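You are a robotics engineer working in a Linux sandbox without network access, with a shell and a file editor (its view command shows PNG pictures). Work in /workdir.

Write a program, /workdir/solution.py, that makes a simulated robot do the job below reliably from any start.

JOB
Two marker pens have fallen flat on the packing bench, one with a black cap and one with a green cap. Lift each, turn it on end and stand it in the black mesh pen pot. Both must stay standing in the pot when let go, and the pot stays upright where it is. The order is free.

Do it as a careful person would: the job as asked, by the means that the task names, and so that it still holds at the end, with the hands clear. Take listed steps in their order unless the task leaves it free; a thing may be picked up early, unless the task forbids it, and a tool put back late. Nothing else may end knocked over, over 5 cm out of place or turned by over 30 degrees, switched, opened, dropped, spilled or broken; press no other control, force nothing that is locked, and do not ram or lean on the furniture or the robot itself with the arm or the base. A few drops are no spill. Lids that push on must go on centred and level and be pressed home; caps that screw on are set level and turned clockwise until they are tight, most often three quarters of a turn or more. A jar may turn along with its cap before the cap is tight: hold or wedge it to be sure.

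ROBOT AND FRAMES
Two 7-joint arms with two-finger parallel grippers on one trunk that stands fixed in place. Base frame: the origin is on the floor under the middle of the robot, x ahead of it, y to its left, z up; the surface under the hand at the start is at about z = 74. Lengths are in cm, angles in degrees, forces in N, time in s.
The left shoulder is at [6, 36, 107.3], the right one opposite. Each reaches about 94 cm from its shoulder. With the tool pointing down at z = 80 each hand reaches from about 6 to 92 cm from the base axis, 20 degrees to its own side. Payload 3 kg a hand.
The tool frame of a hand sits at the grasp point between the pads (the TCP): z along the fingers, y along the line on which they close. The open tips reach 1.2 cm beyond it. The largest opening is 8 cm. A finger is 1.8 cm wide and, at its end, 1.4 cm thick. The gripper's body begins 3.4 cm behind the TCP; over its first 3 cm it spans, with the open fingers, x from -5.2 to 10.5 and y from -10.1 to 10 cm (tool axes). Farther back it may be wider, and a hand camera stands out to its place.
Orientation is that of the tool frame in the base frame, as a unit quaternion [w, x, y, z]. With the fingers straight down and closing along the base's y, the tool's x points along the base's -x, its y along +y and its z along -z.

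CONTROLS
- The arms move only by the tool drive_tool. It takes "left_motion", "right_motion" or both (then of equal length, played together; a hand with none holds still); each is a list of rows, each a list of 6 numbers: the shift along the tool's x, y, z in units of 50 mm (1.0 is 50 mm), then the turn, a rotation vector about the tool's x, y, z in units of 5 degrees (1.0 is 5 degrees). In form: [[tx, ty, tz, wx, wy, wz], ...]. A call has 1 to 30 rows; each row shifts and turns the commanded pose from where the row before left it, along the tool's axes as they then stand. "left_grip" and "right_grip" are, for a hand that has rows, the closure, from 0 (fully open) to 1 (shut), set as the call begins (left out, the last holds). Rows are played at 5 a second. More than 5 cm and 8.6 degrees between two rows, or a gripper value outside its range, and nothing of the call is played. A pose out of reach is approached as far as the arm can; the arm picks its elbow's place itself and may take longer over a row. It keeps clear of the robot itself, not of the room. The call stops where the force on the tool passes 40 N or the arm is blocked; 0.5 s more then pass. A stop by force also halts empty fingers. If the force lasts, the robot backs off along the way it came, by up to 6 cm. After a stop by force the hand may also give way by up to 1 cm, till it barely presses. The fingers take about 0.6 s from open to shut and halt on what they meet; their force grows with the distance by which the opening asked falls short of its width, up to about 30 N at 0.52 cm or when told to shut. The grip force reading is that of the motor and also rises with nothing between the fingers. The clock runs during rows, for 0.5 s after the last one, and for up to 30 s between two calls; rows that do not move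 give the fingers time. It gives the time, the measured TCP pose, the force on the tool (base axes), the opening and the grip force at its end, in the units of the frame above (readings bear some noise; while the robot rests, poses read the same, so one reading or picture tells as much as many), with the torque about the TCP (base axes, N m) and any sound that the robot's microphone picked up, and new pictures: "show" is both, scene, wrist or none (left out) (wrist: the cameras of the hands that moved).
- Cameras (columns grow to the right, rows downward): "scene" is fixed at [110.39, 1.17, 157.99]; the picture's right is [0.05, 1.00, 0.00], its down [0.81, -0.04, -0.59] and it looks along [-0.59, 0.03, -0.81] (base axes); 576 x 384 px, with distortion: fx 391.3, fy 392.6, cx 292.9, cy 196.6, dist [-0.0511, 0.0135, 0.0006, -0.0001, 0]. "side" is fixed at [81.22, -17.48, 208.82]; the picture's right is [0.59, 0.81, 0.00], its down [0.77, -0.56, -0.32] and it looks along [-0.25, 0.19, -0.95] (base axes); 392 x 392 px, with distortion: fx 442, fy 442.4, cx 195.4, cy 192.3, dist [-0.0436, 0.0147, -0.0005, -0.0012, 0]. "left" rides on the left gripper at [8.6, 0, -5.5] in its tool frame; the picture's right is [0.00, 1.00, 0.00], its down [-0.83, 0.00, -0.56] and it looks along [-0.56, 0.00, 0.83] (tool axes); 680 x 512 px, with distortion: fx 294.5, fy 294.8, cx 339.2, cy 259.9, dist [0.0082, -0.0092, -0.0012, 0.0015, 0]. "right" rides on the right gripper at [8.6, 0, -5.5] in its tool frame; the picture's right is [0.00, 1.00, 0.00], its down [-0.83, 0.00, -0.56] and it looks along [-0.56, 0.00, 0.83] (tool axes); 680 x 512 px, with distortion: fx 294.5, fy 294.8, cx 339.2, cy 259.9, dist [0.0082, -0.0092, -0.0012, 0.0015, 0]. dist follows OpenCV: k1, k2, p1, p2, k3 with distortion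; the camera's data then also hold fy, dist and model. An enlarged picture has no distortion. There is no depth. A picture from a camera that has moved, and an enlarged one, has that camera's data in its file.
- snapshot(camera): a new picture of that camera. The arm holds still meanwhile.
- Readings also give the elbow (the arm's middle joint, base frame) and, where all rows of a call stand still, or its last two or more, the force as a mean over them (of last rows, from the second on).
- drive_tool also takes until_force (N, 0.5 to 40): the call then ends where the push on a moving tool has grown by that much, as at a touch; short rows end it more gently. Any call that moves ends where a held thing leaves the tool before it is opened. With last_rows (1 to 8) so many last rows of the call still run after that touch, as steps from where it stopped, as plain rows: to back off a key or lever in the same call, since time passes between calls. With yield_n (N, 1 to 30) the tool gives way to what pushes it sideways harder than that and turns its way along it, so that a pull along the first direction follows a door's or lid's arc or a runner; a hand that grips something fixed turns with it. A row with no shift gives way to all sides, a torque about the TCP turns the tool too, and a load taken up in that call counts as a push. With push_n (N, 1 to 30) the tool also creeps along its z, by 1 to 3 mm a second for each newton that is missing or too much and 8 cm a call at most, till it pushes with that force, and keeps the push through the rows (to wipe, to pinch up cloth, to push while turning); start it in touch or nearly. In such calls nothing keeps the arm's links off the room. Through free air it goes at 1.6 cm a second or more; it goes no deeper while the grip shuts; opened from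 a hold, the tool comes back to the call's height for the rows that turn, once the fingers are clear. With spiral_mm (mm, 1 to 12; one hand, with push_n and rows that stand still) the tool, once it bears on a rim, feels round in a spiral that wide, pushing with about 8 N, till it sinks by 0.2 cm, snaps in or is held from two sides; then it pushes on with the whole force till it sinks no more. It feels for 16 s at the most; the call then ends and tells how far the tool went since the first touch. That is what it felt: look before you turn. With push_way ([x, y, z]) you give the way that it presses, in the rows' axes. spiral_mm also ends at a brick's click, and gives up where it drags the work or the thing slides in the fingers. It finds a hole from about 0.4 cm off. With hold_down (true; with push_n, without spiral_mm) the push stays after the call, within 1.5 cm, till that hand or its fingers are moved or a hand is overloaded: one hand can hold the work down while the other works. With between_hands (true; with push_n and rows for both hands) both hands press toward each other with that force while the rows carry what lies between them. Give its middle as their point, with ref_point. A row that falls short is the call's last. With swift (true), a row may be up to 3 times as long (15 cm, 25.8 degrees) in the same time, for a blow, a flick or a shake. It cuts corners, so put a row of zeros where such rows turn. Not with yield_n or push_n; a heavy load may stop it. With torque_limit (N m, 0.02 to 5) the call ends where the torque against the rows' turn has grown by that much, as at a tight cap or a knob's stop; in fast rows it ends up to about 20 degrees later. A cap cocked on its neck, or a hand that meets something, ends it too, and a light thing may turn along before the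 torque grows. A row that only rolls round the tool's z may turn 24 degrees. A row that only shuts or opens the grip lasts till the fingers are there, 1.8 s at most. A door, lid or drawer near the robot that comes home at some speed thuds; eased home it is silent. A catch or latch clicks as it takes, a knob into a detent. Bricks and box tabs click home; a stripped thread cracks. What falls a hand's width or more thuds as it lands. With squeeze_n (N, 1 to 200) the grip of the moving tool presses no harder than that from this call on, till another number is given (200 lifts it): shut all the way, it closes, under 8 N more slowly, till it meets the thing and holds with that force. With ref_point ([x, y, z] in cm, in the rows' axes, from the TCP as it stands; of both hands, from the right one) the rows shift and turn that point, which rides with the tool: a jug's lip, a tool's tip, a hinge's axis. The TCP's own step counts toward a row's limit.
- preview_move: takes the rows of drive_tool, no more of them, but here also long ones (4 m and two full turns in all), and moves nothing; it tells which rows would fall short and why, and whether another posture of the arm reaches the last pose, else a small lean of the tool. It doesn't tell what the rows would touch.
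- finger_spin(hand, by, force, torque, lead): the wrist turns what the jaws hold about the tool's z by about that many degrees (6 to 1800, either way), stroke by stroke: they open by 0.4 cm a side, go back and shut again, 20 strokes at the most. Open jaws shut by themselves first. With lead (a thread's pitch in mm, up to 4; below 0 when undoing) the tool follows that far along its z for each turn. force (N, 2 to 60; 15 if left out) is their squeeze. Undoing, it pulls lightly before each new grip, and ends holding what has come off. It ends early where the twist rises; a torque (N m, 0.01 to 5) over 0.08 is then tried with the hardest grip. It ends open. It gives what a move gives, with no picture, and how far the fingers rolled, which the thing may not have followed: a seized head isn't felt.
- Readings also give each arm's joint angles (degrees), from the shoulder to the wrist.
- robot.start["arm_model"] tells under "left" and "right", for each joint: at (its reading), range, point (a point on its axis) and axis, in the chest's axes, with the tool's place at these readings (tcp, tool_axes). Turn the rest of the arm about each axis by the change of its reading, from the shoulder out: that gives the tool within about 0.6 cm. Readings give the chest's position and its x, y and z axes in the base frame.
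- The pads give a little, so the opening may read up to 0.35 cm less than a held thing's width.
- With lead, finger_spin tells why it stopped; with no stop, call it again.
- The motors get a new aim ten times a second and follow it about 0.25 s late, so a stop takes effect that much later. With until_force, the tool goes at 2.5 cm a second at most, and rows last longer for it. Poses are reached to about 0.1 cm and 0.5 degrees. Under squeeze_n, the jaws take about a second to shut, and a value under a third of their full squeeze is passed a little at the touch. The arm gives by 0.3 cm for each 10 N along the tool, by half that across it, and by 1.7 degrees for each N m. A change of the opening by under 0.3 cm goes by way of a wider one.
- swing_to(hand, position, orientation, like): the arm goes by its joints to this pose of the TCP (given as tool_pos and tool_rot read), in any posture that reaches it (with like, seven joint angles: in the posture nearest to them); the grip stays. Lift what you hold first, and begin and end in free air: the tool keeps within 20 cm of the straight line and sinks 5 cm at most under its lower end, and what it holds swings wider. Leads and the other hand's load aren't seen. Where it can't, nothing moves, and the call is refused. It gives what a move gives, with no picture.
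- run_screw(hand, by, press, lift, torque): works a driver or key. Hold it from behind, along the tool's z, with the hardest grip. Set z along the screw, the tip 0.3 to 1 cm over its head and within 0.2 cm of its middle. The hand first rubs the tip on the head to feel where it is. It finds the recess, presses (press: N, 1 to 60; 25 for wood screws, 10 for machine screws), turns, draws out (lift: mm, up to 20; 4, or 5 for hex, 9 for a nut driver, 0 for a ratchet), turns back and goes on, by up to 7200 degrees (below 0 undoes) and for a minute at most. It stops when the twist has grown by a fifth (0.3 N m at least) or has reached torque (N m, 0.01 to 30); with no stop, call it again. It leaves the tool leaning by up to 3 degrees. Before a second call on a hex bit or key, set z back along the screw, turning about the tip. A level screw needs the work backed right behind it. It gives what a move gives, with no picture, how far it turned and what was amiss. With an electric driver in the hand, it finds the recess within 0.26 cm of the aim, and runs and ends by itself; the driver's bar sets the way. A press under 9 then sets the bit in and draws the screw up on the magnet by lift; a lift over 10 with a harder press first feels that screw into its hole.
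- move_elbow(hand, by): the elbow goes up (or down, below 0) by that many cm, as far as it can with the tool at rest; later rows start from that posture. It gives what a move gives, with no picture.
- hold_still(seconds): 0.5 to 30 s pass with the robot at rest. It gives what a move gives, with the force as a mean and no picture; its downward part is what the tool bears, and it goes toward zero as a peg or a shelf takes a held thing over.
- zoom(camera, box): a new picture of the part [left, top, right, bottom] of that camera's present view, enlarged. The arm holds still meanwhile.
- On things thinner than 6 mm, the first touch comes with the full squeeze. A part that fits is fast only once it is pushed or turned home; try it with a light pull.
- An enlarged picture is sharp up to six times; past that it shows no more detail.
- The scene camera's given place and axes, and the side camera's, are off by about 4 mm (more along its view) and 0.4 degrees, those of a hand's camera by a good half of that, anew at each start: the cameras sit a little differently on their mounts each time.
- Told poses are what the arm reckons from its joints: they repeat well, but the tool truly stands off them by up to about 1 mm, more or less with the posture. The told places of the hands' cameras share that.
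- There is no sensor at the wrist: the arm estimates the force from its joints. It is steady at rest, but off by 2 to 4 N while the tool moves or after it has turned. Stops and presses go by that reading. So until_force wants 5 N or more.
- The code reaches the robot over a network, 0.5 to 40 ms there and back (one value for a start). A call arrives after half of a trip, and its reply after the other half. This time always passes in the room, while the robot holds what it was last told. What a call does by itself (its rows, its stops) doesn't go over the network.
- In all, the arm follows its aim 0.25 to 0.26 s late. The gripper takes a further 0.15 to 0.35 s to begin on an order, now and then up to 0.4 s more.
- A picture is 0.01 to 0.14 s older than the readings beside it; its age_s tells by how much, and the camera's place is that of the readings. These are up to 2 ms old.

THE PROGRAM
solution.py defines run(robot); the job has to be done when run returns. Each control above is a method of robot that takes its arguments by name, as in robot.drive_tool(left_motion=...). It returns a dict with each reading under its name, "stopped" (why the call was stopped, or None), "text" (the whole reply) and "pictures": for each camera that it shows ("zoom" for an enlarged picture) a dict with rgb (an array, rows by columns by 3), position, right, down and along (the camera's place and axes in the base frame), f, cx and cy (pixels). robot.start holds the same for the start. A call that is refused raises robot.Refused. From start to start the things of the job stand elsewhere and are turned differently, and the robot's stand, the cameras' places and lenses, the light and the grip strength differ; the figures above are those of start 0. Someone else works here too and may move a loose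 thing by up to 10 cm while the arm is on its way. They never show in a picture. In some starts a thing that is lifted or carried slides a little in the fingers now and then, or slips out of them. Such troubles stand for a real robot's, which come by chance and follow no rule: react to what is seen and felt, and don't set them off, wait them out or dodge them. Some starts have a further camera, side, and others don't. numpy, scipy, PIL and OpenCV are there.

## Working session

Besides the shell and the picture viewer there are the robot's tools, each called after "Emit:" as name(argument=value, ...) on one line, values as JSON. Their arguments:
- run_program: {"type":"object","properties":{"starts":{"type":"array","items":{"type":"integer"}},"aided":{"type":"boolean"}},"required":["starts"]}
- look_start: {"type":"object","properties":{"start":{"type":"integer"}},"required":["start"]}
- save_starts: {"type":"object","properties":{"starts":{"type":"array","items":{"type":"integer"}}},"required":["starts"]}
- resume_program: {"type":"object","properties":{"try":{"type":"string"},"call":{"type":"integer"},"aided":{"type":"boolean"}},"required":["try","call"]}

Start 0 reads:
time_s: 0.0
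left_tool_pos: [54.16, 26.92, 99.52]
left_tool_rot: [0.0, 0.001, 1.0, 0.0]
left_force: [0.0, 0.0, 0.0]
left_ft_torque: [0.0, 0.0, 0.0]
left_finger_gap: 7.99
left_gripper_force: 0.1
left_joint angles: [6.3, -4.2, 4.4, 135.5, 0.4, 48.6, 10.3]
left_elbow: [11.81, 34.7, 139.39]
right_tool_pos: [55.89, -20.36, 102.04]
right_tool_rot: [0.001, 0.0, 1.0, 0.0]
right_force: [0.0, 0.0, 0.0]
right_ft_torque: [0.0, 0.0, 0.0]
right_finger_gap: 7.99
right_gripper_force: 0.1
right_joint angles: [12.1, -0.9, 5.3, 127.6, 0.1, 53.3, 17.3]
right_elbow: [13.4, -33.6, 139.01]
chest position: [-0.01, -0.02, 107.3]
chest axes: [[1.0, -0.0002, 0.0], [0.0002, 1.0, 0.0], [0.0, 0.0, 1.0]]
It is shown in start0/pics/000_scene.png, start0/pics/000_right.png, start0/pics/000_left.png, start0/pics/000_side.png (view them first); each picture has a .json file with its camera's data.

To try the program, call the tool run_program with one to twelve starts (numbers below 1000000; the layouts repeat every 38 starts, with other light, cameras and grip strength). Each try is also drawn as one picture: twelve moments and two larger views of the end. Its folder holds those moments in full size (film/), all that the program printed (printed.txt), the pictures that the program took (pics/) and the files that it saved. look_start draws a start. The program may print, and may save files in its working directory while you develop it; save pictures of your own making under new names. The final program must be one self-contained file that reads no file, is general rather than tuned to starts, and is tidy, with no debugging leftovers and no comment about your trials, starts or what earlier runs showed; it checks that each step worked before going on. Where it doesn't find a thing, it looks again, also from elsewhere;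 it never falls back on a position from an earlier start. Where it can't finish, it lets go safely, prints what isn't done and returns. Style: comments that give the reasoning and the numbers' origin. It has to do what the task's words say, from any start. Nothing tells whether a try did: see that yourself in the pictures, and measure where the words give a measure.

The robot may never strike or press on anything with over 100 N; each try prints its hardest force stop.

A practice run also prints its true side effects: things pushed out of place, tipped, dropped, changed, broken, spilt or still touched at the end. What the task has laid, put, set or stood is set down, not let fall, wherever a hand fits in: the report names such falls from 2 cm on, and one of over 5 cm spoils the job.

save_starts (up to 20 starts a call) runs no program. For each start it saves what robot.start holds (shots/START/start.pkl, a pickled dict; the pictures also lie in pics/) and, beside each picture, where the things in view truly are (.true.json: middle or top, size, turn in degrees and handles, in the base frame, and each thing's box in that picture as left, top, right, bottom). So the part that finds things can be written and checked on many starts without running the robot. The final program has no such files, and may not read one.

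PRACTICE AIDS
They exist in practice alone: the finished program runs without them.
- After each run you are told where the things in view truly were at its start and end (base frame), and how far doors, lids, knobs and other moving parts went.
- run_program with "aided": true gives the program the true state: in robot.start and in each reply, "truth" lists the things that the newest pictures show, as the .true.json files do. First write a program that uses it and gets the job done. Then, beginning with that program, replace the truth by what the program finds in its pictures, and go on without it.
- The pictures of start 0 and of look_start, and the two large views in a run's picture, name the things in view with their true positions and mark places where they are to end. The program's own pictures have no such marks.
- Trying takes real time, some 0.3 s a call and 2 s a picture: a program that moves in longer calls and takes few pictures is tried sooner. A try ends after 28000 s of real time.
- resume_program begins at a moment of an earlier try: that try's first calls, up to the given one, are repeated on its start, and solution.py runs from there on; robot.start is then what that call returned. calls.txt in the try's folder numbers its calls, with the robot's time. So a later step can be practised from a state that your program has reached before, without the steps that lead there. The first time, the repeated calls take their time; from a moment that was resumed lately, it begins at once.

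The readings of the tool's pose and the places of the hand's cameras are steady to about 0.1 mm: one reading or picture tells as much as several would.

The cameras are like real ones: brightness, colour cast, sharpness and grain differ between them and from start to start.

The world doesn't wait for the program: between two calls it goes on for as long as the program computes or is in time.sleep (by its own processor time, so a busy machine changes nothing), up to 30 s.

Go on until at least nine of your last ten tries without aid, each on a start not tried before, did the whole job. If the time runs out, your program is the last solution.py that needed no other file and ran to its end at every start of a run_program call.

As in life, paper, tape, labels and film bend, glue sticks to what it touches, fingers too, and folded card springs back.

```bash
cd /workdir; ls -laR . | head -50; cat start0/pics/*.json; nproc; python3 -c "import cv2, scipy, numpy, sys; print(cv2.__version__, scipy.__version__, numpy.__version__, sys.version)"; pip list 2>/dev/null
```

```text
.:
total 16
drwxr-xr-x  4 agent agent 4096 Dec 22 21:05 .
drwxr-xr-x 22 root  root  4096 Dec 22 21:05 ..
drwxr-xr-x  2 agent agent 4096 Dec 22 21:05 pics
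drwxr-xr-x  3 agent agent 4096 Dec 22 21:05 start0

./pics:
total 8
drwxr-xr-x 2 agent agent 4096 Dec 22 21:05 .
drwxr-xr-x 4 agent agent 4096 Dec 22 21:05 ..

./start0:
total 12
drwxr-xr-x 3 agent agent 4096 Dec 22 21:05 .
drwxr-xr-x 4 agent agent 4096 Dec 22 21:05 ..
drwxr-xr-x 2 agent agent 4096 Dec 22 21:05 pics

./start0/pics:
total 1384
drwxr-xr-x 2 agent agent   4096 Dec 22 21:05 .
drwxr-xr-x 3 agent agent   4096 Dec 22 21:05 ..
-rw-r--r-- 1 agent agent    273 Jan  1  1970 000_left.json
-rw-r--r-- 1 agent agent 431148 Jan  1  1970 000_left.png
-rw-r--r-- 1 agent agent    275 Jan  1  1970 000_right.json
-rw-r--r-- 1 agent agent 434050 Jan  1  1970 000_right.png
-rw-r--r-- 1 agent agent    274 Jan  1  1970 000_scene.json
-rw-r--r-- 1 agent agent 317063 Jan  1  1970 000_scene.png
-rw-r--r-- 1 agent agent    275 Jan  1  1970 000_side.json
-rw-r--r-- 1 agent agent 204061 Jan  1  1970 000_side.png
{"position": [45.56, 26.91, 105.02], "right": [0.0017, 1.0, -0.0013], "down": [0.8261, -0.0006, 0.5636], "along": [0.5636, -0.002, -0.8261], "f": 294.5, "cx": 339.2, "cy": 259.9, "fy": 294.8, "dist": [0.0082, -0.0092, -0.0012, 0.0015, 0], "model": "radial", "age_s": 0.111}{"position": [47.33, -20.36, 107.48], "right": [0.0012, 1.0, -0.0008], "down": [0.8256, -0.0006, 0.5643], "along": [0.5643, -0.0013, -0.8256], "f": 294.5, "cx": 339.2, "cy": 259.9, "fy": 294.8, "dist": [0.0082, -0.0092, -0.0012, 0.0015, 0], "model": "radial", "age_s": 0.092}{"position": [110.39, 1.17, 157.99], "right": [0.0505, 0.9987, 0.0], "down": [0.8053, -0.0407, -0.5915], "along": [-0.5907, 0.0299, -0.8063], "f": 391.3, "cx": 292.9, "cy": 196.6, "fy": 392.6, "dist": [-0.0511, 0.0135, 0.0006, -0.0001, 0], "model": "radial", "age_s": 0.097}{"position": [81.22, -17.48, 208.82], "right": [0.5907, 0.8069, 0.0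], "down": [0.7657, -0.5606, -0.3153], "along": [-0.2544, 0.1863, -0.949], "f": 442.0, "cx": 195.4, "cy": 192.3, "fy": 442.4, "dist": [-0.0436, 0.0147, -0.0005, -0.0012, 0], "model": "radial", "age_s": 0.099}2
4.12.0 1.16.1 2.3.5 3.13.15 (main, Aug  5 2026, 12:25:43) [GCC 15.3.0]
```

View /workdir/start0/pics/000_scene.png

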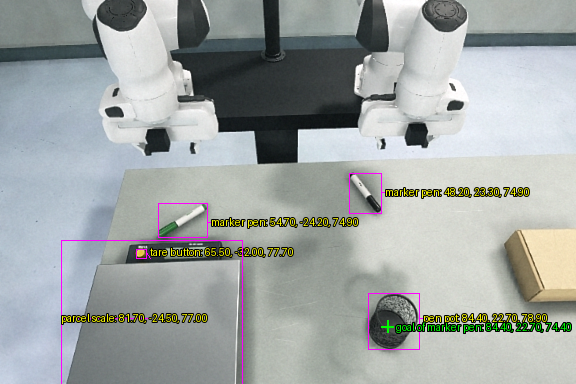

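View /workdir/start0/pics/000_right.png

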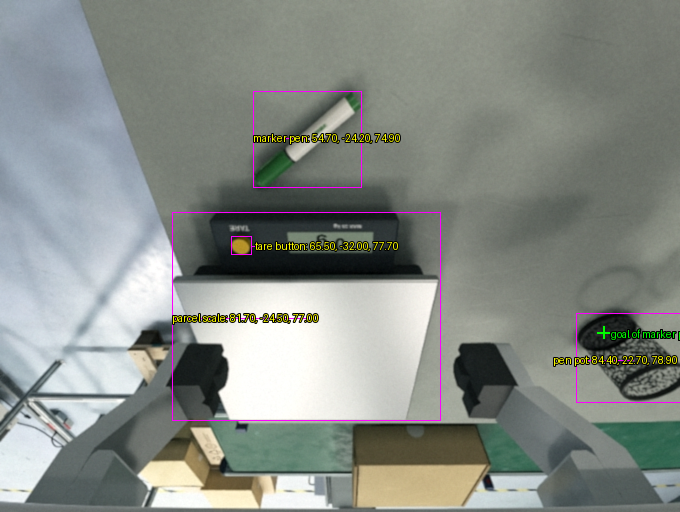

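View /workdir/start0/pics/000_left.png

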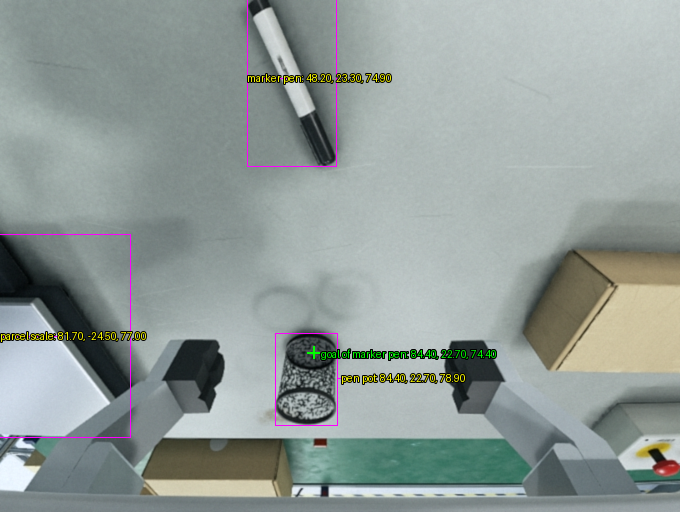

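View /workdir/start0/pics/000_side.png

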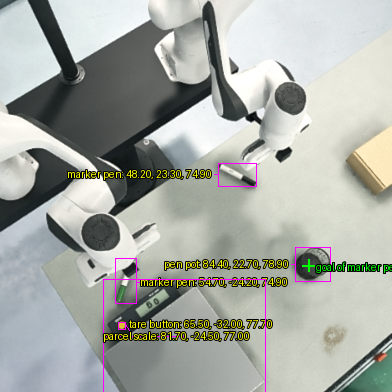

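Emit:
save_starts(starts=[0,1,2,3,4,5,6,7,8,9,10,11,12,13,14,15,16,17,18,19])

```text
shots/0: start.pkl, pics/000_scene.true.json, pics/000_right.true.json, pics/000_left.true.json, pics/000_side.true.json
shots/1: start.pkl, pics/000_scene.true.json, pics/000_right.true.json, pics/000_left.true.json, pics/000_side.true.json
shots/2: start.pkl, pics/000_scene.true.json, pics/000_right.true.json, pics/000_left.true.json, pics/000_side.true.json
shots/3: start.pkl, pics/000_scene.true.json, pics/000_right.true.json, pics/000_left.true.json, pics/000_side.true.json
shots/4: start.pkl, pics/000_scene.true.json, pics/000_right.true.json, pics/000_left.true.json, pics/000_side.true.json
shots/5: start.pkl, pics/000_scene.true.json, pics/000_right.true.json, pics/000_left.true.json, pics/000_side.true.json
shots/6: start.pkl, pics/000_scene.true.json, pics/000_right.true.json, pics/000_left.true.json, pics/000_side.true.json
shots/7: start.pkl, pics/000_scene.true.json, pics/000_right.true.json, pics/000_left.true.json, pics/000_side.true.json
shots/8: start.pkl, pics/000_scene.true.json, pics/000_right.true.json, pics/000_left.true.json, pics/000_side.true.json
shots/9: start.pkl, pics/000_scene.true.json, pics/000_right.true.json, pics/000_left.true.json, pics/000_side.true.json
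shots/10: start.pkl, pics/000_scene.true.json, pics/000_right.true.json, pics/000_left.true.json, pics/000_side.true.json
shots/11: start.pkl, pics/000_scene.true.json, pics/000_right.true.json, pics/000_left.true.json, pics/000_side.true.json
shots/12: start.pkl, pics/000_scene.true.json, pics/000_right.true.json, pics/000_left.true.json, pics/000_side.true.json
shots/13: start.pkl, pics/000_scene.true.json, pics/000_right.true.json, pics/000_left.true.json, pics/000_side.true.json
shots/14: start.pkl, pics/000_scene.true.json, pics/000_right.true.json, pics/000_left.true.json, pics/000_side.true.json
shots/15: start.pkl, pics/000_scene.true.json, pics/000_right.true.json, pics/000_left.true.json, pics/000_side.true.json
shots/16: start.pkl, pics/000_scene.true.json, pics/000_right.true.json, pics/000_left.true.json, pics/000_side.true.json
shots/17: start.pkl, pics/000_scene.true.json, pics/000_right.true.json, pics/000_left.true.json, pics/000_side.true.json
shots/18: start.pkl, pics/000_scene.true.json, pics/000_right.true.json, pics/000_left.true.json, pics/000_side.true.json
shots/19: start.pkl, pics/000_scene.true.json, pics/000_right.true.json, pics/000_left.true.json, pics/000_side.true.json
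```

```bash
cd /workdir; cat shots/0/pics/000_scene.true.json; echo; python3 -c "
import pickle
s=pickle.load(open('shots/0/start.pkl','rb'))
for k,v in s.items():
    if k=='pictures':
        for c,p in v.items(): print(c,{a:(b if a!='rgb' else b.shape) for a,b in p.items()})
    else: print(k,repr(v))
"
for i in $(seq 0 19); do python3 - <<E
import json,pickle,glob
s=pickle.load(open('shots/$i/start.pkl','rb'))
print($i,list(s['pictures']),s['left_tool_pos'],s['right_tool_pos'],s['chest position'], s['pictures']['scene']['position'],s['pictures']['scene']['rgb'].shape,s['pictures']['scene']['f'],s['pictures']['left']['rgb'].shape,s['pictures']['left']['f'])
E
done; ls shots/1/pics
```

```text
{"time_s": 0.0, "things": [{"name": "marker pen", "centre": [48.2, 23.3, 74.9], "size": [13.5, 2.0, 1.8], "yaw": 24.0, "tilt": 0, "foot_top_z": [74.0, 75.8], "box": [349, 173, 381, 213]}, {"name": "pot of pens", "top": [84.4, 22.7, 74.4], "size": [5.5, 5.5], "yaw": -172.0}, {"name": "marker pen", "centre": [54.7, -24.2, 74.9], "size": [13.5, 2.0, 1.8], "yaw": -53.0, "tilt": 0, "foot_top_z": [74.0, 75.8], "box": [158, 203, 207, 237]}, {"name": "tare button", "centre": [65.5, -32.0, 77.7], "handles": [[65.5, -32.0, 78.1]], "moves": "slides", "axis": [0.0, 0.0, -1.0], "now": -0.0, "shut_open": [0.0, 0.3], "box": [136, 249, 146, 258]}, {"name": "parcel scale", "centre": [81.7, -24.5, 77.0], "size": [32.0, 38.5, 6.0], "yaw": -90.0, "tilt": 0, "foot_top_z": [74.0, 80.0], "box": [61, 240, 242, 399]}, {"name": "pen pot", "centre": [84.4, 22.7, 78.9], "size": [8.0, 8.0, 9.8], "yaw": -172.0, "tilt": 0, "foot_top_z": [74.0, 83.8], "box": [368, 293, 419, 349]}]}
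stopped None
text 'time_s: 0.0\nleft_tool_pos: [54.16, 26.92, 99.52]\nleft_tool_rot: [0.0, 0.001, 1.0, 0.0]\nleft_force: [0.0, 0.0, 0.0]\nleft_ft_torque: [0.0, 0.0, 0.0]\nleft_finger_gap: 7.99\nleft_gripper_force: 0.1\nleft_joint angles: [6.3, -4.2, 4.4, 135.5, 0.4, 48.6, 10.3]\nleft_elbow: [11.81, 34.7, 139.39]\nright_tool_pos: [55.89, -20.36, 102.04]\nright_tool_rot: [0.001, 0.0, 1.0, 0.0]\nright_force: [0.0, 0.0, 0.0]\nright_ft_torque: [0.0, 0.0, 0.0]\nright_finger_gap: 7.99\nright_gripper_force: 0.1\nright_joint angles: [12.1, -0.9, 5.3, 127.6, 0.1, 53.3, 17.3]\nright_elbow: [13.4, -33.6, 139.01]\nchest position: [-0.01, -0.02, 107.3]\nchest axes: [[1.0, -0.0002, 0.0], [0.0002, 1.0, 0.0], [0.0, 0.0, 1.0]]'
time_s 0.0
left_tool_pos [54.16, 26.92, 99.52]
left_tool_rot [0.0, 0.001, 1.0, 0.0]
left_force [0.0, 0.0, 0.0]
left_ft_torque [0.0, 0.0, 0.0]
left_finger_gap 7.99
left_gripper_force 0.1
left_joint angles [6.3, -4.2, 4.4, 135.5, 0.4, 48.6, 10.3]
left_elbow [11.81, 34.7, 139.39]
right_tool_pos [55.89, -20.36, 102.04]
right_tool_rot [0.001, 0.0, 1.0, 0.0]
right_force [0.0, 0.0, 0.0]
right_ft_torque [0.0, 0.0, 0.0]
right_finger_gap 7.99
right_gripper_force 0.1
right_joint angles [12.1, -0.9, 5.3, 127.6, 0.1, 53.3, 17.3]
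right_elbow [13.4, -33.6, 139.01]
chest position [-0.01, -0.02, 107.3]
chest axes [[1.0, -0.0002, 0.0], [0.0002, 1.0, 0.0], [0.0, 0.0, 1.0]]
scene {'position': array([110.39,   1.17, 157.99]), 'right': array([0.0505, 0.9987, 0.    ]), 'down': array([ 0.8053, -0.0407, -0.5915]), 'along': array([-0.5907,  0.0299, -0.8063]), 'f': 391.3, 'cx': 292.9, 'cy': 196.6, 'fy': 392.6, 'dist': array([-0.0511,  0.0135,  0.0006, -0.0001,  0.    ]), 'model': 'radial', 'age_s': 0.097, 'rgb': (384, 576, 3)}
right {'position': array([ 47.33, -20.36, 107.48]), 'right': array([ 1.2e-03,  1.0e+00, -8.0e-04]), 'down': array([ 8.256e-01, -6.000e-04,  5.643e-01]), 'along': array([ 0.5643, -0.0013, -0.8256]), 'f': 294.5, 'cx': 339.2, 'cy': 259.9, 'fy': 294.8, 'dist': array([ 0.0082, -0.0092, -0.0012,  0.0015,  0.    ]), 'model': 'radial', 'age_s': 0.092, 'rgb': (512, 680, 3)}
left {'position': array([ 45.56,  26.91, 105.02]), 'right': array([ 0.0017,  1.    , -0.0013]), 'down': array([ 8.261e-01, -6.000e-04,  5.636e-01]), 'along': array([ 0.5636, -0.002 , -0.8261]), 'f': 294.5, 'cx': 339.2, 'cy': 259.9, 'fy': 294.8, 'dist': array([ 0.0082, -0.0092, -0.0012,  0.0015,  0.    ]), 'model': 'radial', 'age_s': 0.111, 'rgb': (512, 680, 3)}
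side {'position': array([ 81.22, -17.48, 208.82]), 'right': array([0.5907, 0.8069, 0.    ]), 'down': array([ 0.7657, -0.5606, -0.3153]), 'along': array([-0.2544,  0.1863, -0.949 ]), 'f': 442.0, 'cx': 195.4, 'cy': 192.3, 'fy': 442.4, 'dist': array([-0.0436,  0.0147, -0.0005, -0.0012,  0.    ]), 'model': 'radial', 'age_s': 0.099, 'rgb': (392, 392, 3)}
arm_model {'left': {'at': [6.26, -4.17, 4.37, 135.52, 0.41, 48.64, 10.28], 'range': [[-164.0, 164.0], [-99.0, 99.0], [-164.0, 164.0], [6.0, 174.0], [-164.0, 164.0], [-33.0, 179.0], [-209.0, 119.0]], 'point': [[6.0, 36.0, 0.0], [6.0, 36.0, 0.0], [3.72, 36.25, 31.52], [11.8, 34.73, 32.11], [45.51, 28.52, 12.93], [45.51, 28.52, 12.93], [54.17, 26.94, 2.23]], 'axis': [[0.0, 0.0, -1.0], [0.109, 0.994, 0.0], [0.0723, -0.0079, -0.9974], [0.1842, 0.9829, 0.0055], [-0.7384, 0.1347, 0.6608], [0.1795, 0.9838, 0.0001], [-0.0001, -0.0001, 1.0]], 'slides': [False, False, False, False, False, False, False], 'tcp': [54.17, 26.94, -7.77], 'tool_axes': [[-1.0, 0.0011, -0.0001], [0.0011, 1.0, 0.0001], [0.0001, 0.0001, -1.0]]}, 'right': {'at': [12.14, -0.93, 5.26, 127.59, 0.13, 53.27, 17.34], 'range': [[-164.0, 164.0], [-99.0, 99.0], [-164.0, 164.0], [6.0, 174.0], [-164.0, 164.0], [-33.0, 179.0], [-209.0, 119.0]], 'point': [[6.0, -36.0, 0.0], [6.0, -36.0, 0.0], [5.5, -36.11, 31.6], [13.37, -33.64, 31.73], [47.47, -22.98, 15.42], [47.47, -22.98, 15.42], [55.88, -20.36, 4.73]], 'axis': [[0.0, 0.0, 1.0], [-0.2103, 0.9776, 0.0], [-0.016, -0.0034, 0.9999], [-0.299, 0.9543, -0.0015], [0.7658, 0.239, -0.5971], [-0.2977, 0.9547, 0.0003], [0.001, 0.0007, -1.0]], 'slides': [False, False, False, False, False, False, False], 'tcp': [55.89, -20.35, -5.27], 'tool_axes': [[-1.0, 0.0004, -0.001], [0.0004, 1.0, 0.0007], [0.001, 0.0007, -1.0]]}}
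0 ['scene', 'right', 'left', 'side'] [54.16, 26.92, 99.52] [55.89, -20.36, 102.04] [-0.01, -0.02, 107.3] [110.39   1.17 157.99] (384, 576, 3) 391.3 (512, 680, 3) 294.5
1 ['scene', 'right', 'left', 'side'] [44.24, 53.34, 104.39] [40.1, -33.52, 100.81] [0.0, 0.02, 107.3] [119.46  23.08 175.4 ] (384, 576, 3) 405.3 (512, 680, 3) 294.5
2 ['scene', 'right', 'left', 'side'] [33.77, 67.49, 99.33] [65.57, -16.89, 98.44] [0.02, 0.0, 107.29] [124.11  66.39 150.2 ] (384, 576, 3) 409.9 (512, 680, 3) 294.5
3 ['scene', 'right', 'left', 'side'] [63.44, 3.97, 96.77] [49.92, -45.77, 102.19] [0.01, -0.01, 107.31] [105.67  16.41 140.15] (384, 576, 3) 495.7 (512, 680, 3) 294.5
4 ['scene', 'right', 'left', 'side'] [47.95, 7.58, 100.85] [41.82, -30.89, 106.18] [0.02, -0.01, 107.3] [ 92.78  34.4  143.96] (384, 576, 3) 376.6 (512, 680, 3) 294.5
5 ['scene', 'right', 'left', 'side'] [59.92, 17.92, 98.25] [56.76, -34.31, 102.45] [-0.01, -0.02, 107.29] [122.64 -10.66 142.28] (384, 576, 3) 406.4 (512, 680, 3) 294.5
6 ['scene', 'right', 'left', 'side'] [62.22, 26.36, 102.17] [65.12, -16.02, 100.65] [-0.0, 0.0, 107.28] [ 30.44 -56.96 137.52] (384, 576, 3) 495.7 (512, 680, 3) 294.5
7 ['scene', 'right', 'left', 'side'] [50.14, 28.43, 105.05] [62.99, -14.89, 102.24] [0.01, -0.01, 107.3] [122.42  42.02 150.66] (384, 576, 3) 488.9 (512, 680, 3) 294.5
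8 ['scene', 'right', 'left', 'side'] [52.37, 19.12, 99.24] [53.25, -32.67, 105.25] [-0.0, -0.01, 107.3] [ 75.86  62.76 143.03] (384, 576, 3) 369.2 (512, 680, 3) 294.5
9 ['scene', 'right', 'left', 'side'] [54.86, 20.86, 102.24] [47.54, -24.17, 104.64] [-0.01, 0.0, 107.3] [100.32  48.81 138.28] (384, 576, 3) 437.2 (512, 680, 3) 294.5
10 ['scene', 'right', 'left', 'side'] [40.88, 4.0, 105.61] [45.21, -40.74, 104.71] [0.01, -0.0, 107.29] [ 75.52  35.57 145.54] (384, 576, 3) 495.7 (512, 680, 3) 294.5
11 ['scene', 'right', 'left', 'side'] [48.53, -1.9, 104.58] [42.42, -52.72, 103.12] [0.01, -0.0, 107.3] [ 93.71  25.18 189.24] (384, 576, 3) 495.7 (512, 680, 3) 294.5
12 ['scene', 'right', 'left', 'side'] [50.45, 15.29, 97.38] [63.61, -26.19, 99.52] [0.0, -0.0, 107.29] [ 29.16 -69.22 129.73] (384, 576, 3) 495.7 (512, 680, 3) 294.5
13 ['scene', 'right', 'left', 'side'] [63.78, 4.29, 98.15] [43.09, -34.93, 106.36] [0.01, -0.0, 107.3] [117.05 -86.64 180.9 ] (384, 576, 3) 495.7 (512, 680, 3) 294.5
14 ['scene', 'right', 'left', 'side'] [50.28, 13.75, 103.44] [59.07, -35.82, 99.89] [-0.01, -0.0, 107.31] [ 90.35  51.88 153.88] (384, 576, 3) 420.8 (512, 680, 3) 294.5
15 ['scene', 'right', 'left', 'side'] [47.92, 7.64, 98.9] [49.1, -30.22, 98.09] [0.01, 0.01, 107.3] [107.79  45.76 181.43] (384, 576, 3) 495.7 (512, 680, 3) 294.5
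16 ['scene', 'right', 'left', 'side'] [48.59, 34.57, 100.75] [54.33, -10.78, 103.57] [-0.0, 0.0, 107.31] [127.91  55.33 134.18] (384, 576, 3) 495.7 (512, 680, 3) 294.5
17 ['scene', 'right', 'left', 'side'] [48.32, 4.51, 101.96] [55.7, -38.3, 100.86] [0.01, -0.02, 107.3] [106.92 -24.73 156.85] (384, 576, 3) 495.7 (512, 680, 3) 294.5
18 ['scene', 'right', 'left', 'side'] [63.48, 15.34, 100.77] [48.17, -20.79, 98.52] [-0.0, -0.02, 107.3] [105.48 -47.28 137.95] (384, 576, 3) 412.9 (512, 680, 3) 294.5
19 ['scene', 'right', 'left', 'side'] [66.07, 18.84, 104.31] [50.82, -28.86, 102.49] [-0.02, -0.01, 107.3] [130.62 -24.53 133.01] (384, 576, 3) 495.7 (512, 680, 3) 294.5
000_left.json
000_left.png
000_left.true.json
000_right.json
000_right.png
000_right.true.json
000_scene.json
000_scene.png
000_scene.true.json
000_side.json
000_side.png
000_side.true.json
```

```bash
cd /workdir; mkdir -p dev; cat > dev/lst.py <<'E'
import json,pickle,glob,sys
for i in map(int,sys.argv[1:]):
    th={}
    for f in sorted(glob.glob(f'shots/{i}/pics/*.true.json')):
        cam=f.split('_')[-1].split('.')[0]
        for t in json.load(open(f))['things']:
            key=(t['name'],tuple(t.get('centre',t.get('top'))))
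            th.setdefault(key,[t,[]])[1].append(cam)
    print('==',i)
    for k,(t,c) in sorted(th.items()):
        if k[0] in('pot of pens',): continue
        print('  ',k[0],k[1],t.get('size'),t.get('yaw'),t.get('tilt'),t.get('foot_top_z'),c)
E
python3 dev/lst.py $(seq 0 19)
cat > dev/mont.py <<'E'
import sys,cv2,numpy as np
cam=sys.argv[1]; out=sys.argv[2]; n=int(sys.argv[3]); ids=sys.argv[4:]
ims=[]
for i in ids:
    im=cv2.imread(f'shots/{i}/pics/000_{cam}.png')
    cv2.putText(im,i,(5,25),0,0.9,(0,0,255),2); ims.append(im)
while len(ims)%n: ims.append(ims[0]*0)
cv2.imwrite(out,np.vstack([np.hstack(ims[k:k+n]) for k in range(0,len(ims),n)]))
E
python3 dev/mont.py scene dev/m1.png 3 $(seq 0 11); python3 dev/mont.py scene dev/m2.png 3 $(seq 12 19)
```

```text
== 0
   marker pen (48.2, 23.3, 74.9) [13.5, 2.0, 1.8] 24.0 0 [74.0, 75.8] ['left', 'right', 'scene', 'side']
   marker pen (54.7, -24.2, 74.9) [13.5, 2.0, 1.8] -53.0 0 [74.0, 75.8] ['left', 'right', 'scene', 'side']
   parcel scale (81.7, -24.5, 77.0) [32.0, 38.5, 6.0] -90.0 0 [74.0, 80.0] ['left', 'right', 'scene', 'side']
   pen pot (84.4, 22.7, 78.9) [8.0, 8.0, 9.8] -172.0 0 [74.0, 83.8] ['left', 'right', 'scene', 'side']
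   tare button (65.5, -32.0, 77.7) None None None None ['left', 'right', 'scene', 'side']
== 1
   marker pen (49.6, -55.7, 74.9) [13.5, 2.0, 1.8] -70.0 0 [74.0, 75.8] ['left', 'right', 'scene', 'side']
   marker pen (84.5, 2.1, 74.9) [13.5, 2.0, 1.8] 131.0 0 [74.0, 75.8] ['left', 'right', 'scene', 'side']
   relay box (74.0, 54.1, 76.0) [7.0, 5.0, 4.0] -82.0 0 [74.0, 78.0] ['left', 'right', 'scene', 'side']
   sensor box (72.5, 67.1, 75.5) [9.0, 4.5, 3.0] -96.0 0 [74.0, 77.0] ['left', 'right', 'scene', 'side']
   small box lid (75.9, 35.7, 79.5) None None None None ['left', 'right', 'scene', 'side']
== 2
   marker pen (51.0, -7.1, 74.9) [13.5, 2.0, 1.8] -17.0 0 [74.0, 75.8] ['left', 'right', 'scene', 'side']
   marker pen (74.9, 36.5, 74.9) [13.5, 2.0, 1.8] 40.0 0 [74.0, 75.8] ['left', 'right', 'scene', 'side']
   parcel scale (81.8, -49.5, 77.0) [32.0, 38.5, 6.0] -90.0 0 [74.0, 80.0] ['left', 'right', 'scene', 'side']
   pen pot (86.9, -8.9, 78.9) [8.0, 8.0, 9.8] 50.0 0 [74.0, 83.8] ['left', 'right', 'scene', 'side']
   relay box (69.0, 76.0, 76.0) [7.0, 5.0, 4.0] -82.0 0 [74.0, 78.0] ['left', 'right', 'scene', 'side']
   small box lid (70.9, 57.6, 79.5) None None None None ['left', 'right', 'scene', 'side']
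== 3
   marker pen (54.8, -43.2, 74.9) [13.5, 2.0, 1.8] -135.0 0 [74.0, 75.8] ['left', 'right', 'scene', 'side']
   marker pen (72.3, -17.8, 74.9) [13.5, 2.0, 1.8] -82.0 0 [74.0, 75.8] ['left', 'right', 'scene', 'side']
   pen pot (82.1, -30.1, 78.9) [8.0, 8.0, 9.8] 165.0 0 [74.0, 83.8] ['left', 'right', 'scene', 'side']
   small box (78.0, 34.6, 77.5) [20.0, 14.9, 7.0] -92.0 0 [74.0, 81.0] ['left', 'right', 'scene', 'side']
   small box lid (75.9, 34.7, 79.5) None None None None ['left', 'right', 'scene', 'side']
   tare button (70.5, -62.0, 77.7) None None None None ['left', 'right', 'scene', 'side']
== 4
   marker pen (54.2, -28.0, 74.9) [13.5, 2.0, 1.8] -116.0 0 [74.0, 75.8] ['left', 'right', 'scene', 'side']
   marker pen (74.7, 8.3, 74.9) [13.5, 2.0, 1.8] 164.0 0 [74.0, 75.8] ['left', 'right', 'scene', 'side']
   pen pot (68.6, -18.4, 78.9) [8.0, 8.0, 9.8] -164.0 0 [74.0, 83.8] ['left', 'right', 'scene', 'side']
== 5
   marker pen (50.2, 12.7, 74.9) [13.5, 2.0, 1.8] -105.0 0 [74.0, 75.8] ['left', 'right', 'scene', 'side']
   marker pen (55.3, -21.0, 74.9) [13.5, 2.0, 1.8] 62.0 0 [74.0, 75.8] ['left', 'right', 'scene', 'side']
   parcel scale (81.7, -44.5, 77.0) [32.0, 38.5, 6.0] -90.0 0 [74.0, 80.0] ['left', 'right', 'scene', 'side']
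   pen pot (84.4, -2.8, 78.9) [8.0, 8.0, 9.8] -169.0 0 [74.0, 83.8] ['left', 'right', 'scene', 'side']
   small box (73.1, 42.5, 77.5) [20.0, 14.9, 7.0] -92.0 0 [74.0, 81.0] ['left', 'right', 'scene', 'side']
   small box lid (70.9, 42.6, 79.5) None None None None ['left', 'right', 'scene', 'side']
   tare button (65.5, -52.0, 77.7) None None None None ['left', 'right', 'scene', 'side']
== 6
   marker pen (55.8, 28.6, 74.9) [13.5, 2.0, 1.8] -22.0 0 [74.0, 75.8] ['left', 'right', 'scene', 'side']
   marker pen (87.2, -12.2, 74.9) [13.5, 2.0, 1.8] -173.0 0 [74.0, 75.8] ['left', 'right', 'scene', 'side']
   pen pot (80.0, 3.9, 78.9) [8.0, 8.0, 9.8] -105.0 0 [74.0, 83.8] ['left', 'right', 'scene', 'side']
   small box (83.0, 52.5, 77.5) [20.0, 14.9, 7.0] -92.0 0 [74.0, 81.0] ['left', 'right', 'scene', 'side']
   small box lid (80.9, 52.6, 79.5) None None None None ['left', 'right', 'scene', 'side']
== 7
   marker pen (56.4, 39.8, 74.9) [13.5, 2.0, 1.8] -19.0 0 [74.0, 75.8] ['left', 'right', 'scene', 'side']
   marker pen (85.3, -20.7, 74.9) [13.5, 2.0, 1.8] 66.0 0 [74.0, 75.8] ['left', 'right', 'scene', 'side']
   pen pot (78.2, 25.0, 78.9) [8.0, 8.0, 9.8] -68.0 0 [74.0, 83.8] ['left', 'right', 'scene', 'side']
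== 8
   marker pen (56.7, -31.0, 74.9) [13.5, 2.0, 1.8] -137.0 0 [74.0, 75.8] ['left', 'right', 'scene', 'side']
   marker pen (61.6, 28.8, 74.9) [13.5, 2.0, 1.8] -74.0 0 [74.0, 75.8] ['left', 'right', 'scene', 'side']
   pen pot (69.3, -17.9, 78.9) [8.0, 8.0, 9.8] -52.0 0 [74.0, 83.8] ['left', 'right', 'scene', 'side']
   tare button (70.5, -62.0, 77.7) None None None None ['left', 'right', 'scene', 'side']
== 9
   marker pen (46.6, 7.4, 74.9) [13.5, 2.0, 1.8] 155.0 0 [74.0, 75.8] ['left', 'right', 'scene', 'side']
   marker pen (52.6, -24.0, 74.9) [13.5, 2.0, 1.8] 4.0 0 [74.0, 75.8] ['left', 'right', 'scene', 'side']
   pen pot (85.6, 6.8, 78.9) [8.0, 8.0, 9.8] -71.0 0 [74.0, 83.8] ['left', 'right', 'scene', 'side']
   tare button (65.5, -32.0, 77.7) None None None None ['left', 'right', 'scene', 'side']
== 10
   marker pen (53.0, -34.7, 74.9) [13.5, 2.0, 1.8] -81.0 0 [74.0, 75.8] ['left', 'right', 'scene', 'side']
   marker pen (74.6, -10.8, 74.9) [13.5, 2.0, 1.8] 172.0 0 [74.0, 75.8] ['left', 'right', 'scene', 'side']
== 11
   marker pen (54.3, -61.4, 74.9) [13.5, 2.0, 1.8] 113.0 0 [74.0, 75.8] ['left', 'right', 'scene', 'side']
   marker pen (69.1, -4.2, 74.9) [13.5, 2.0, 1.8] 124.0 0 [74.0, 75.8] ['left', 'right', 'scene', 'side']
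   pen pot (61.8, -19.6, 78.9) [8.0, 8.0, 9.8] -168.0 0 [74.0, 83.8] ['left', 'right', 'scene', 'side']
   tare button (65.5, -62.0, 77.7) None None None None ['left', 'right', 'scene', 'side']
== 12
   marker pen (49.2, -14.2, 74.9) [13.5, 2.0, 1.8] -110.0 0 [74.0, 75.8] ['left', 'right', 'scene', 'side']
   marker pen (66.9, 16.1, 74.9) [13.5, 2.0, 1.8] -160.0 0 [74.0, 75.8] ['left', 'right', 'scene', 'side']
   parcel scale (81.7, -44.5, 77.0) [32.0, 38.5, 6.0] -90.0 0 [74.0, 80.0] ['left', 'right', 'scene', 'side']
   pen pot (84.8, -2.6, 78.9) [8.0, 8.0, 9.8] 70.0 0 [74.0, 83.8] ['left', 'right', 'scene', 'side']
   small box (73.1, 46.0, 77.5) [20.0, 14.9, 7.0] -92.0 0 [74.0, 81.0] ['left', 'right', 'scene', 'side']
   small box lid (70.9, 46.1, 79.5) None None None None ['left', 'right', 'scene', 'side']
   tare button (65.5, -52.0, 77.7) None None None None ['left', 'right', 'scene', 'side']
== 13
   marker pen (57.7, -56.5, 74.9) [13.5, 2.0, 1.8] 72.0 0 [74.0, 75.8] ['left', 'right', 'scene', 'side']
   marker pen (70.0, 5.9, 74.9) [13.5, 2.0, 1.8] 15.0 0 [74.0, 75.8] ['left', 'right', 'scene', 'side']
   pen pot (86.7, -19.1, 78.9) [8.0, 8.0, 9.8] 87.0 0 [74.0, 83.8] ['left', 'right', 'scene', 'side']
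   small box (73.0, 41.4, 77.5) [20.0, 14.9, 7.0] -92.0 0 [74.0, 81.0] ['left', 'right', 'scene', 'side']
   small box lid (70.9, 41.5, 79.5) None None None None ['left', 'right', 'scene', 'side']
   tare button (65.5, -57.0, 77.7) None None None None ['left', 'right', 'scene', 'side']
== 14
   marker pen (40.5, 23.9, 74.9) [13.5, 2.0, 1.8] 104.0 0 [74.0, 75.8] ['left', 'right', 'scene', 'side']
   marker pen (69.4, -19.2, 74.9) [13.5, 2.0, 1.8] -155.0 0 [74.0, 75.8] ['left', 'right', 'scene', 'side']
   parcel scale (81.7, -54.5, 77.0) [32.0, 38.5, 6.0] -90.0 0 [74.0, 80.0] ['left', 'right', 'scene', 'side']
   pen pot (84.2, -21.4, 78.9) [8.0, 8.0, 9.8] 8.0 0 [74.0, 83.8] ['left', 'right', 'scene', 'side']
   tare button (65.5, -62.0, 77.7) None None None None ['left', 'right', 'scene', 'side']
== 15
   marker pen (55.2, -26.7, 74.9) [13.5, 2.0, 1.8] -111.0 0 [74.0, 75.8] ['left', 'right', 'scene', 'side']
   marker pen (66.9, 16.5, 74.9) [13.5, 2.0, 1.8] -165.0 0 [74.0, 75.8] ['left', 'right', 'scene', 'side']
   pen pot (81.8, -18.8, 78.9) [8.0, 8.0, 9.8] -137.0 0 [74.0, 83.8] ['left', 'right', 'scene', 'side']
   tare button (70.5, -57.0, 77.7) None None None None ['left', 'right', 'scene', 'side']
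== 16
   marker pen (68.5, 40.3, 74.9) [13.5, 2.0, 1.8] -139.0 0 [74.0, 75.8] ['left', 'right', 'scene', 'side']
   marker pen (83.8, -19.6, 74.9) [13.5, 2.0, 1.8] 177.0 0 [74.0, 75.8] ['left', 'right', 'scene', 'side']
   pen pot (76.4, 23.9, 78.9) [8.0, 8.0, 9.8] -123.0 0 [74.0, 83.8] ['left', 'right', 'scene', 'side']
   small box (78.1, 57.5, 77.5) [20.0, 14.9, 7.0] -92.0 0 [74.0, 81.0] ['left', 'right', 'scene', 'side']
   small box lid (75.9, 57.6, 79.5) None None None None ['left', 'right', 'scene', 'side']
== 17
   marker pen (54.2, -42.9, 74.9) [13.5, 2.0, 1.8] -158.0 0 [74.0, 75.8] ['left', 'right', 'scene', 'side']
   marker pen (74.1, 17.6, 74.9) [13.5, 2.0, 1.8] -169.0 0 [74.0, 75.8] ['left', 'right', 'scene', 'side']
   parcel scale (81.7, -54.5, 77.0) [32.0, 38.5, 6.0] -90.0 0 [74.0, 80.0] ['left', 'right', 'scene', 'side']
   pen pot (70.2, -26.2, 78.9) [8.0, 8.0, 9.8] -94.0 0 [74.0, 83.8] ['left', 'right', 'scene', 'side']
   tare button (65.5, -62.0, 77.7) None None None None ['left', 'right', 'scene', 'side']
== 18
   marker pen (64.7, -28.5, 74.9) [13.5, 2.0, 1.8] -10.0 0 [74.0, 75.8] ['left', 'right', 'scene', 'side']
   marker pen (65.7, 23.7, 74.9) [13.5, 2.0, 1.8] 67.0 0 [74.0, 75.8] ['left', 'right', 'scene', 'side']
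   pen pot (75.0, -15.2, 78.9) [8.0, 8.0, 9.8] 78.0 0 [74.0, 83.8] ['left', 'right', 'scene', 'side']
== 19
   marker pen (80.3, 10.7, 74.9) [13.5, 2.0, 1.8] -174.0 0 [74.0, 75.8] ['left', 'right', 'scene', 'side']
   marker pen (80.5, -12.4, 74.9) [13.5, 2.0, 1.8] -11.0 0 [74.0, 75.8] ['left', 'right', 'scene', 'side']
   pen pot (80.5, -23.4, 78.9) [8.0, 8.0, 9.8] 157.0 0 [74.0, 83.8] ['left', 'right', 'scene', 'side']
   small box (73.1, 52.5, 77.5) [20.0, 14.9, 7.0] -92.0 0 [74.0, 81.0] ['left', 'right', 'scene', 'side']
   small box lid (70.9, 52.6, 79.5) None None None None ['left', 'right', 'scene', 'side']
   tare button (65.5, -62.0, 77.7) None None None None ['left', 'right', 'scene', 'side']
```

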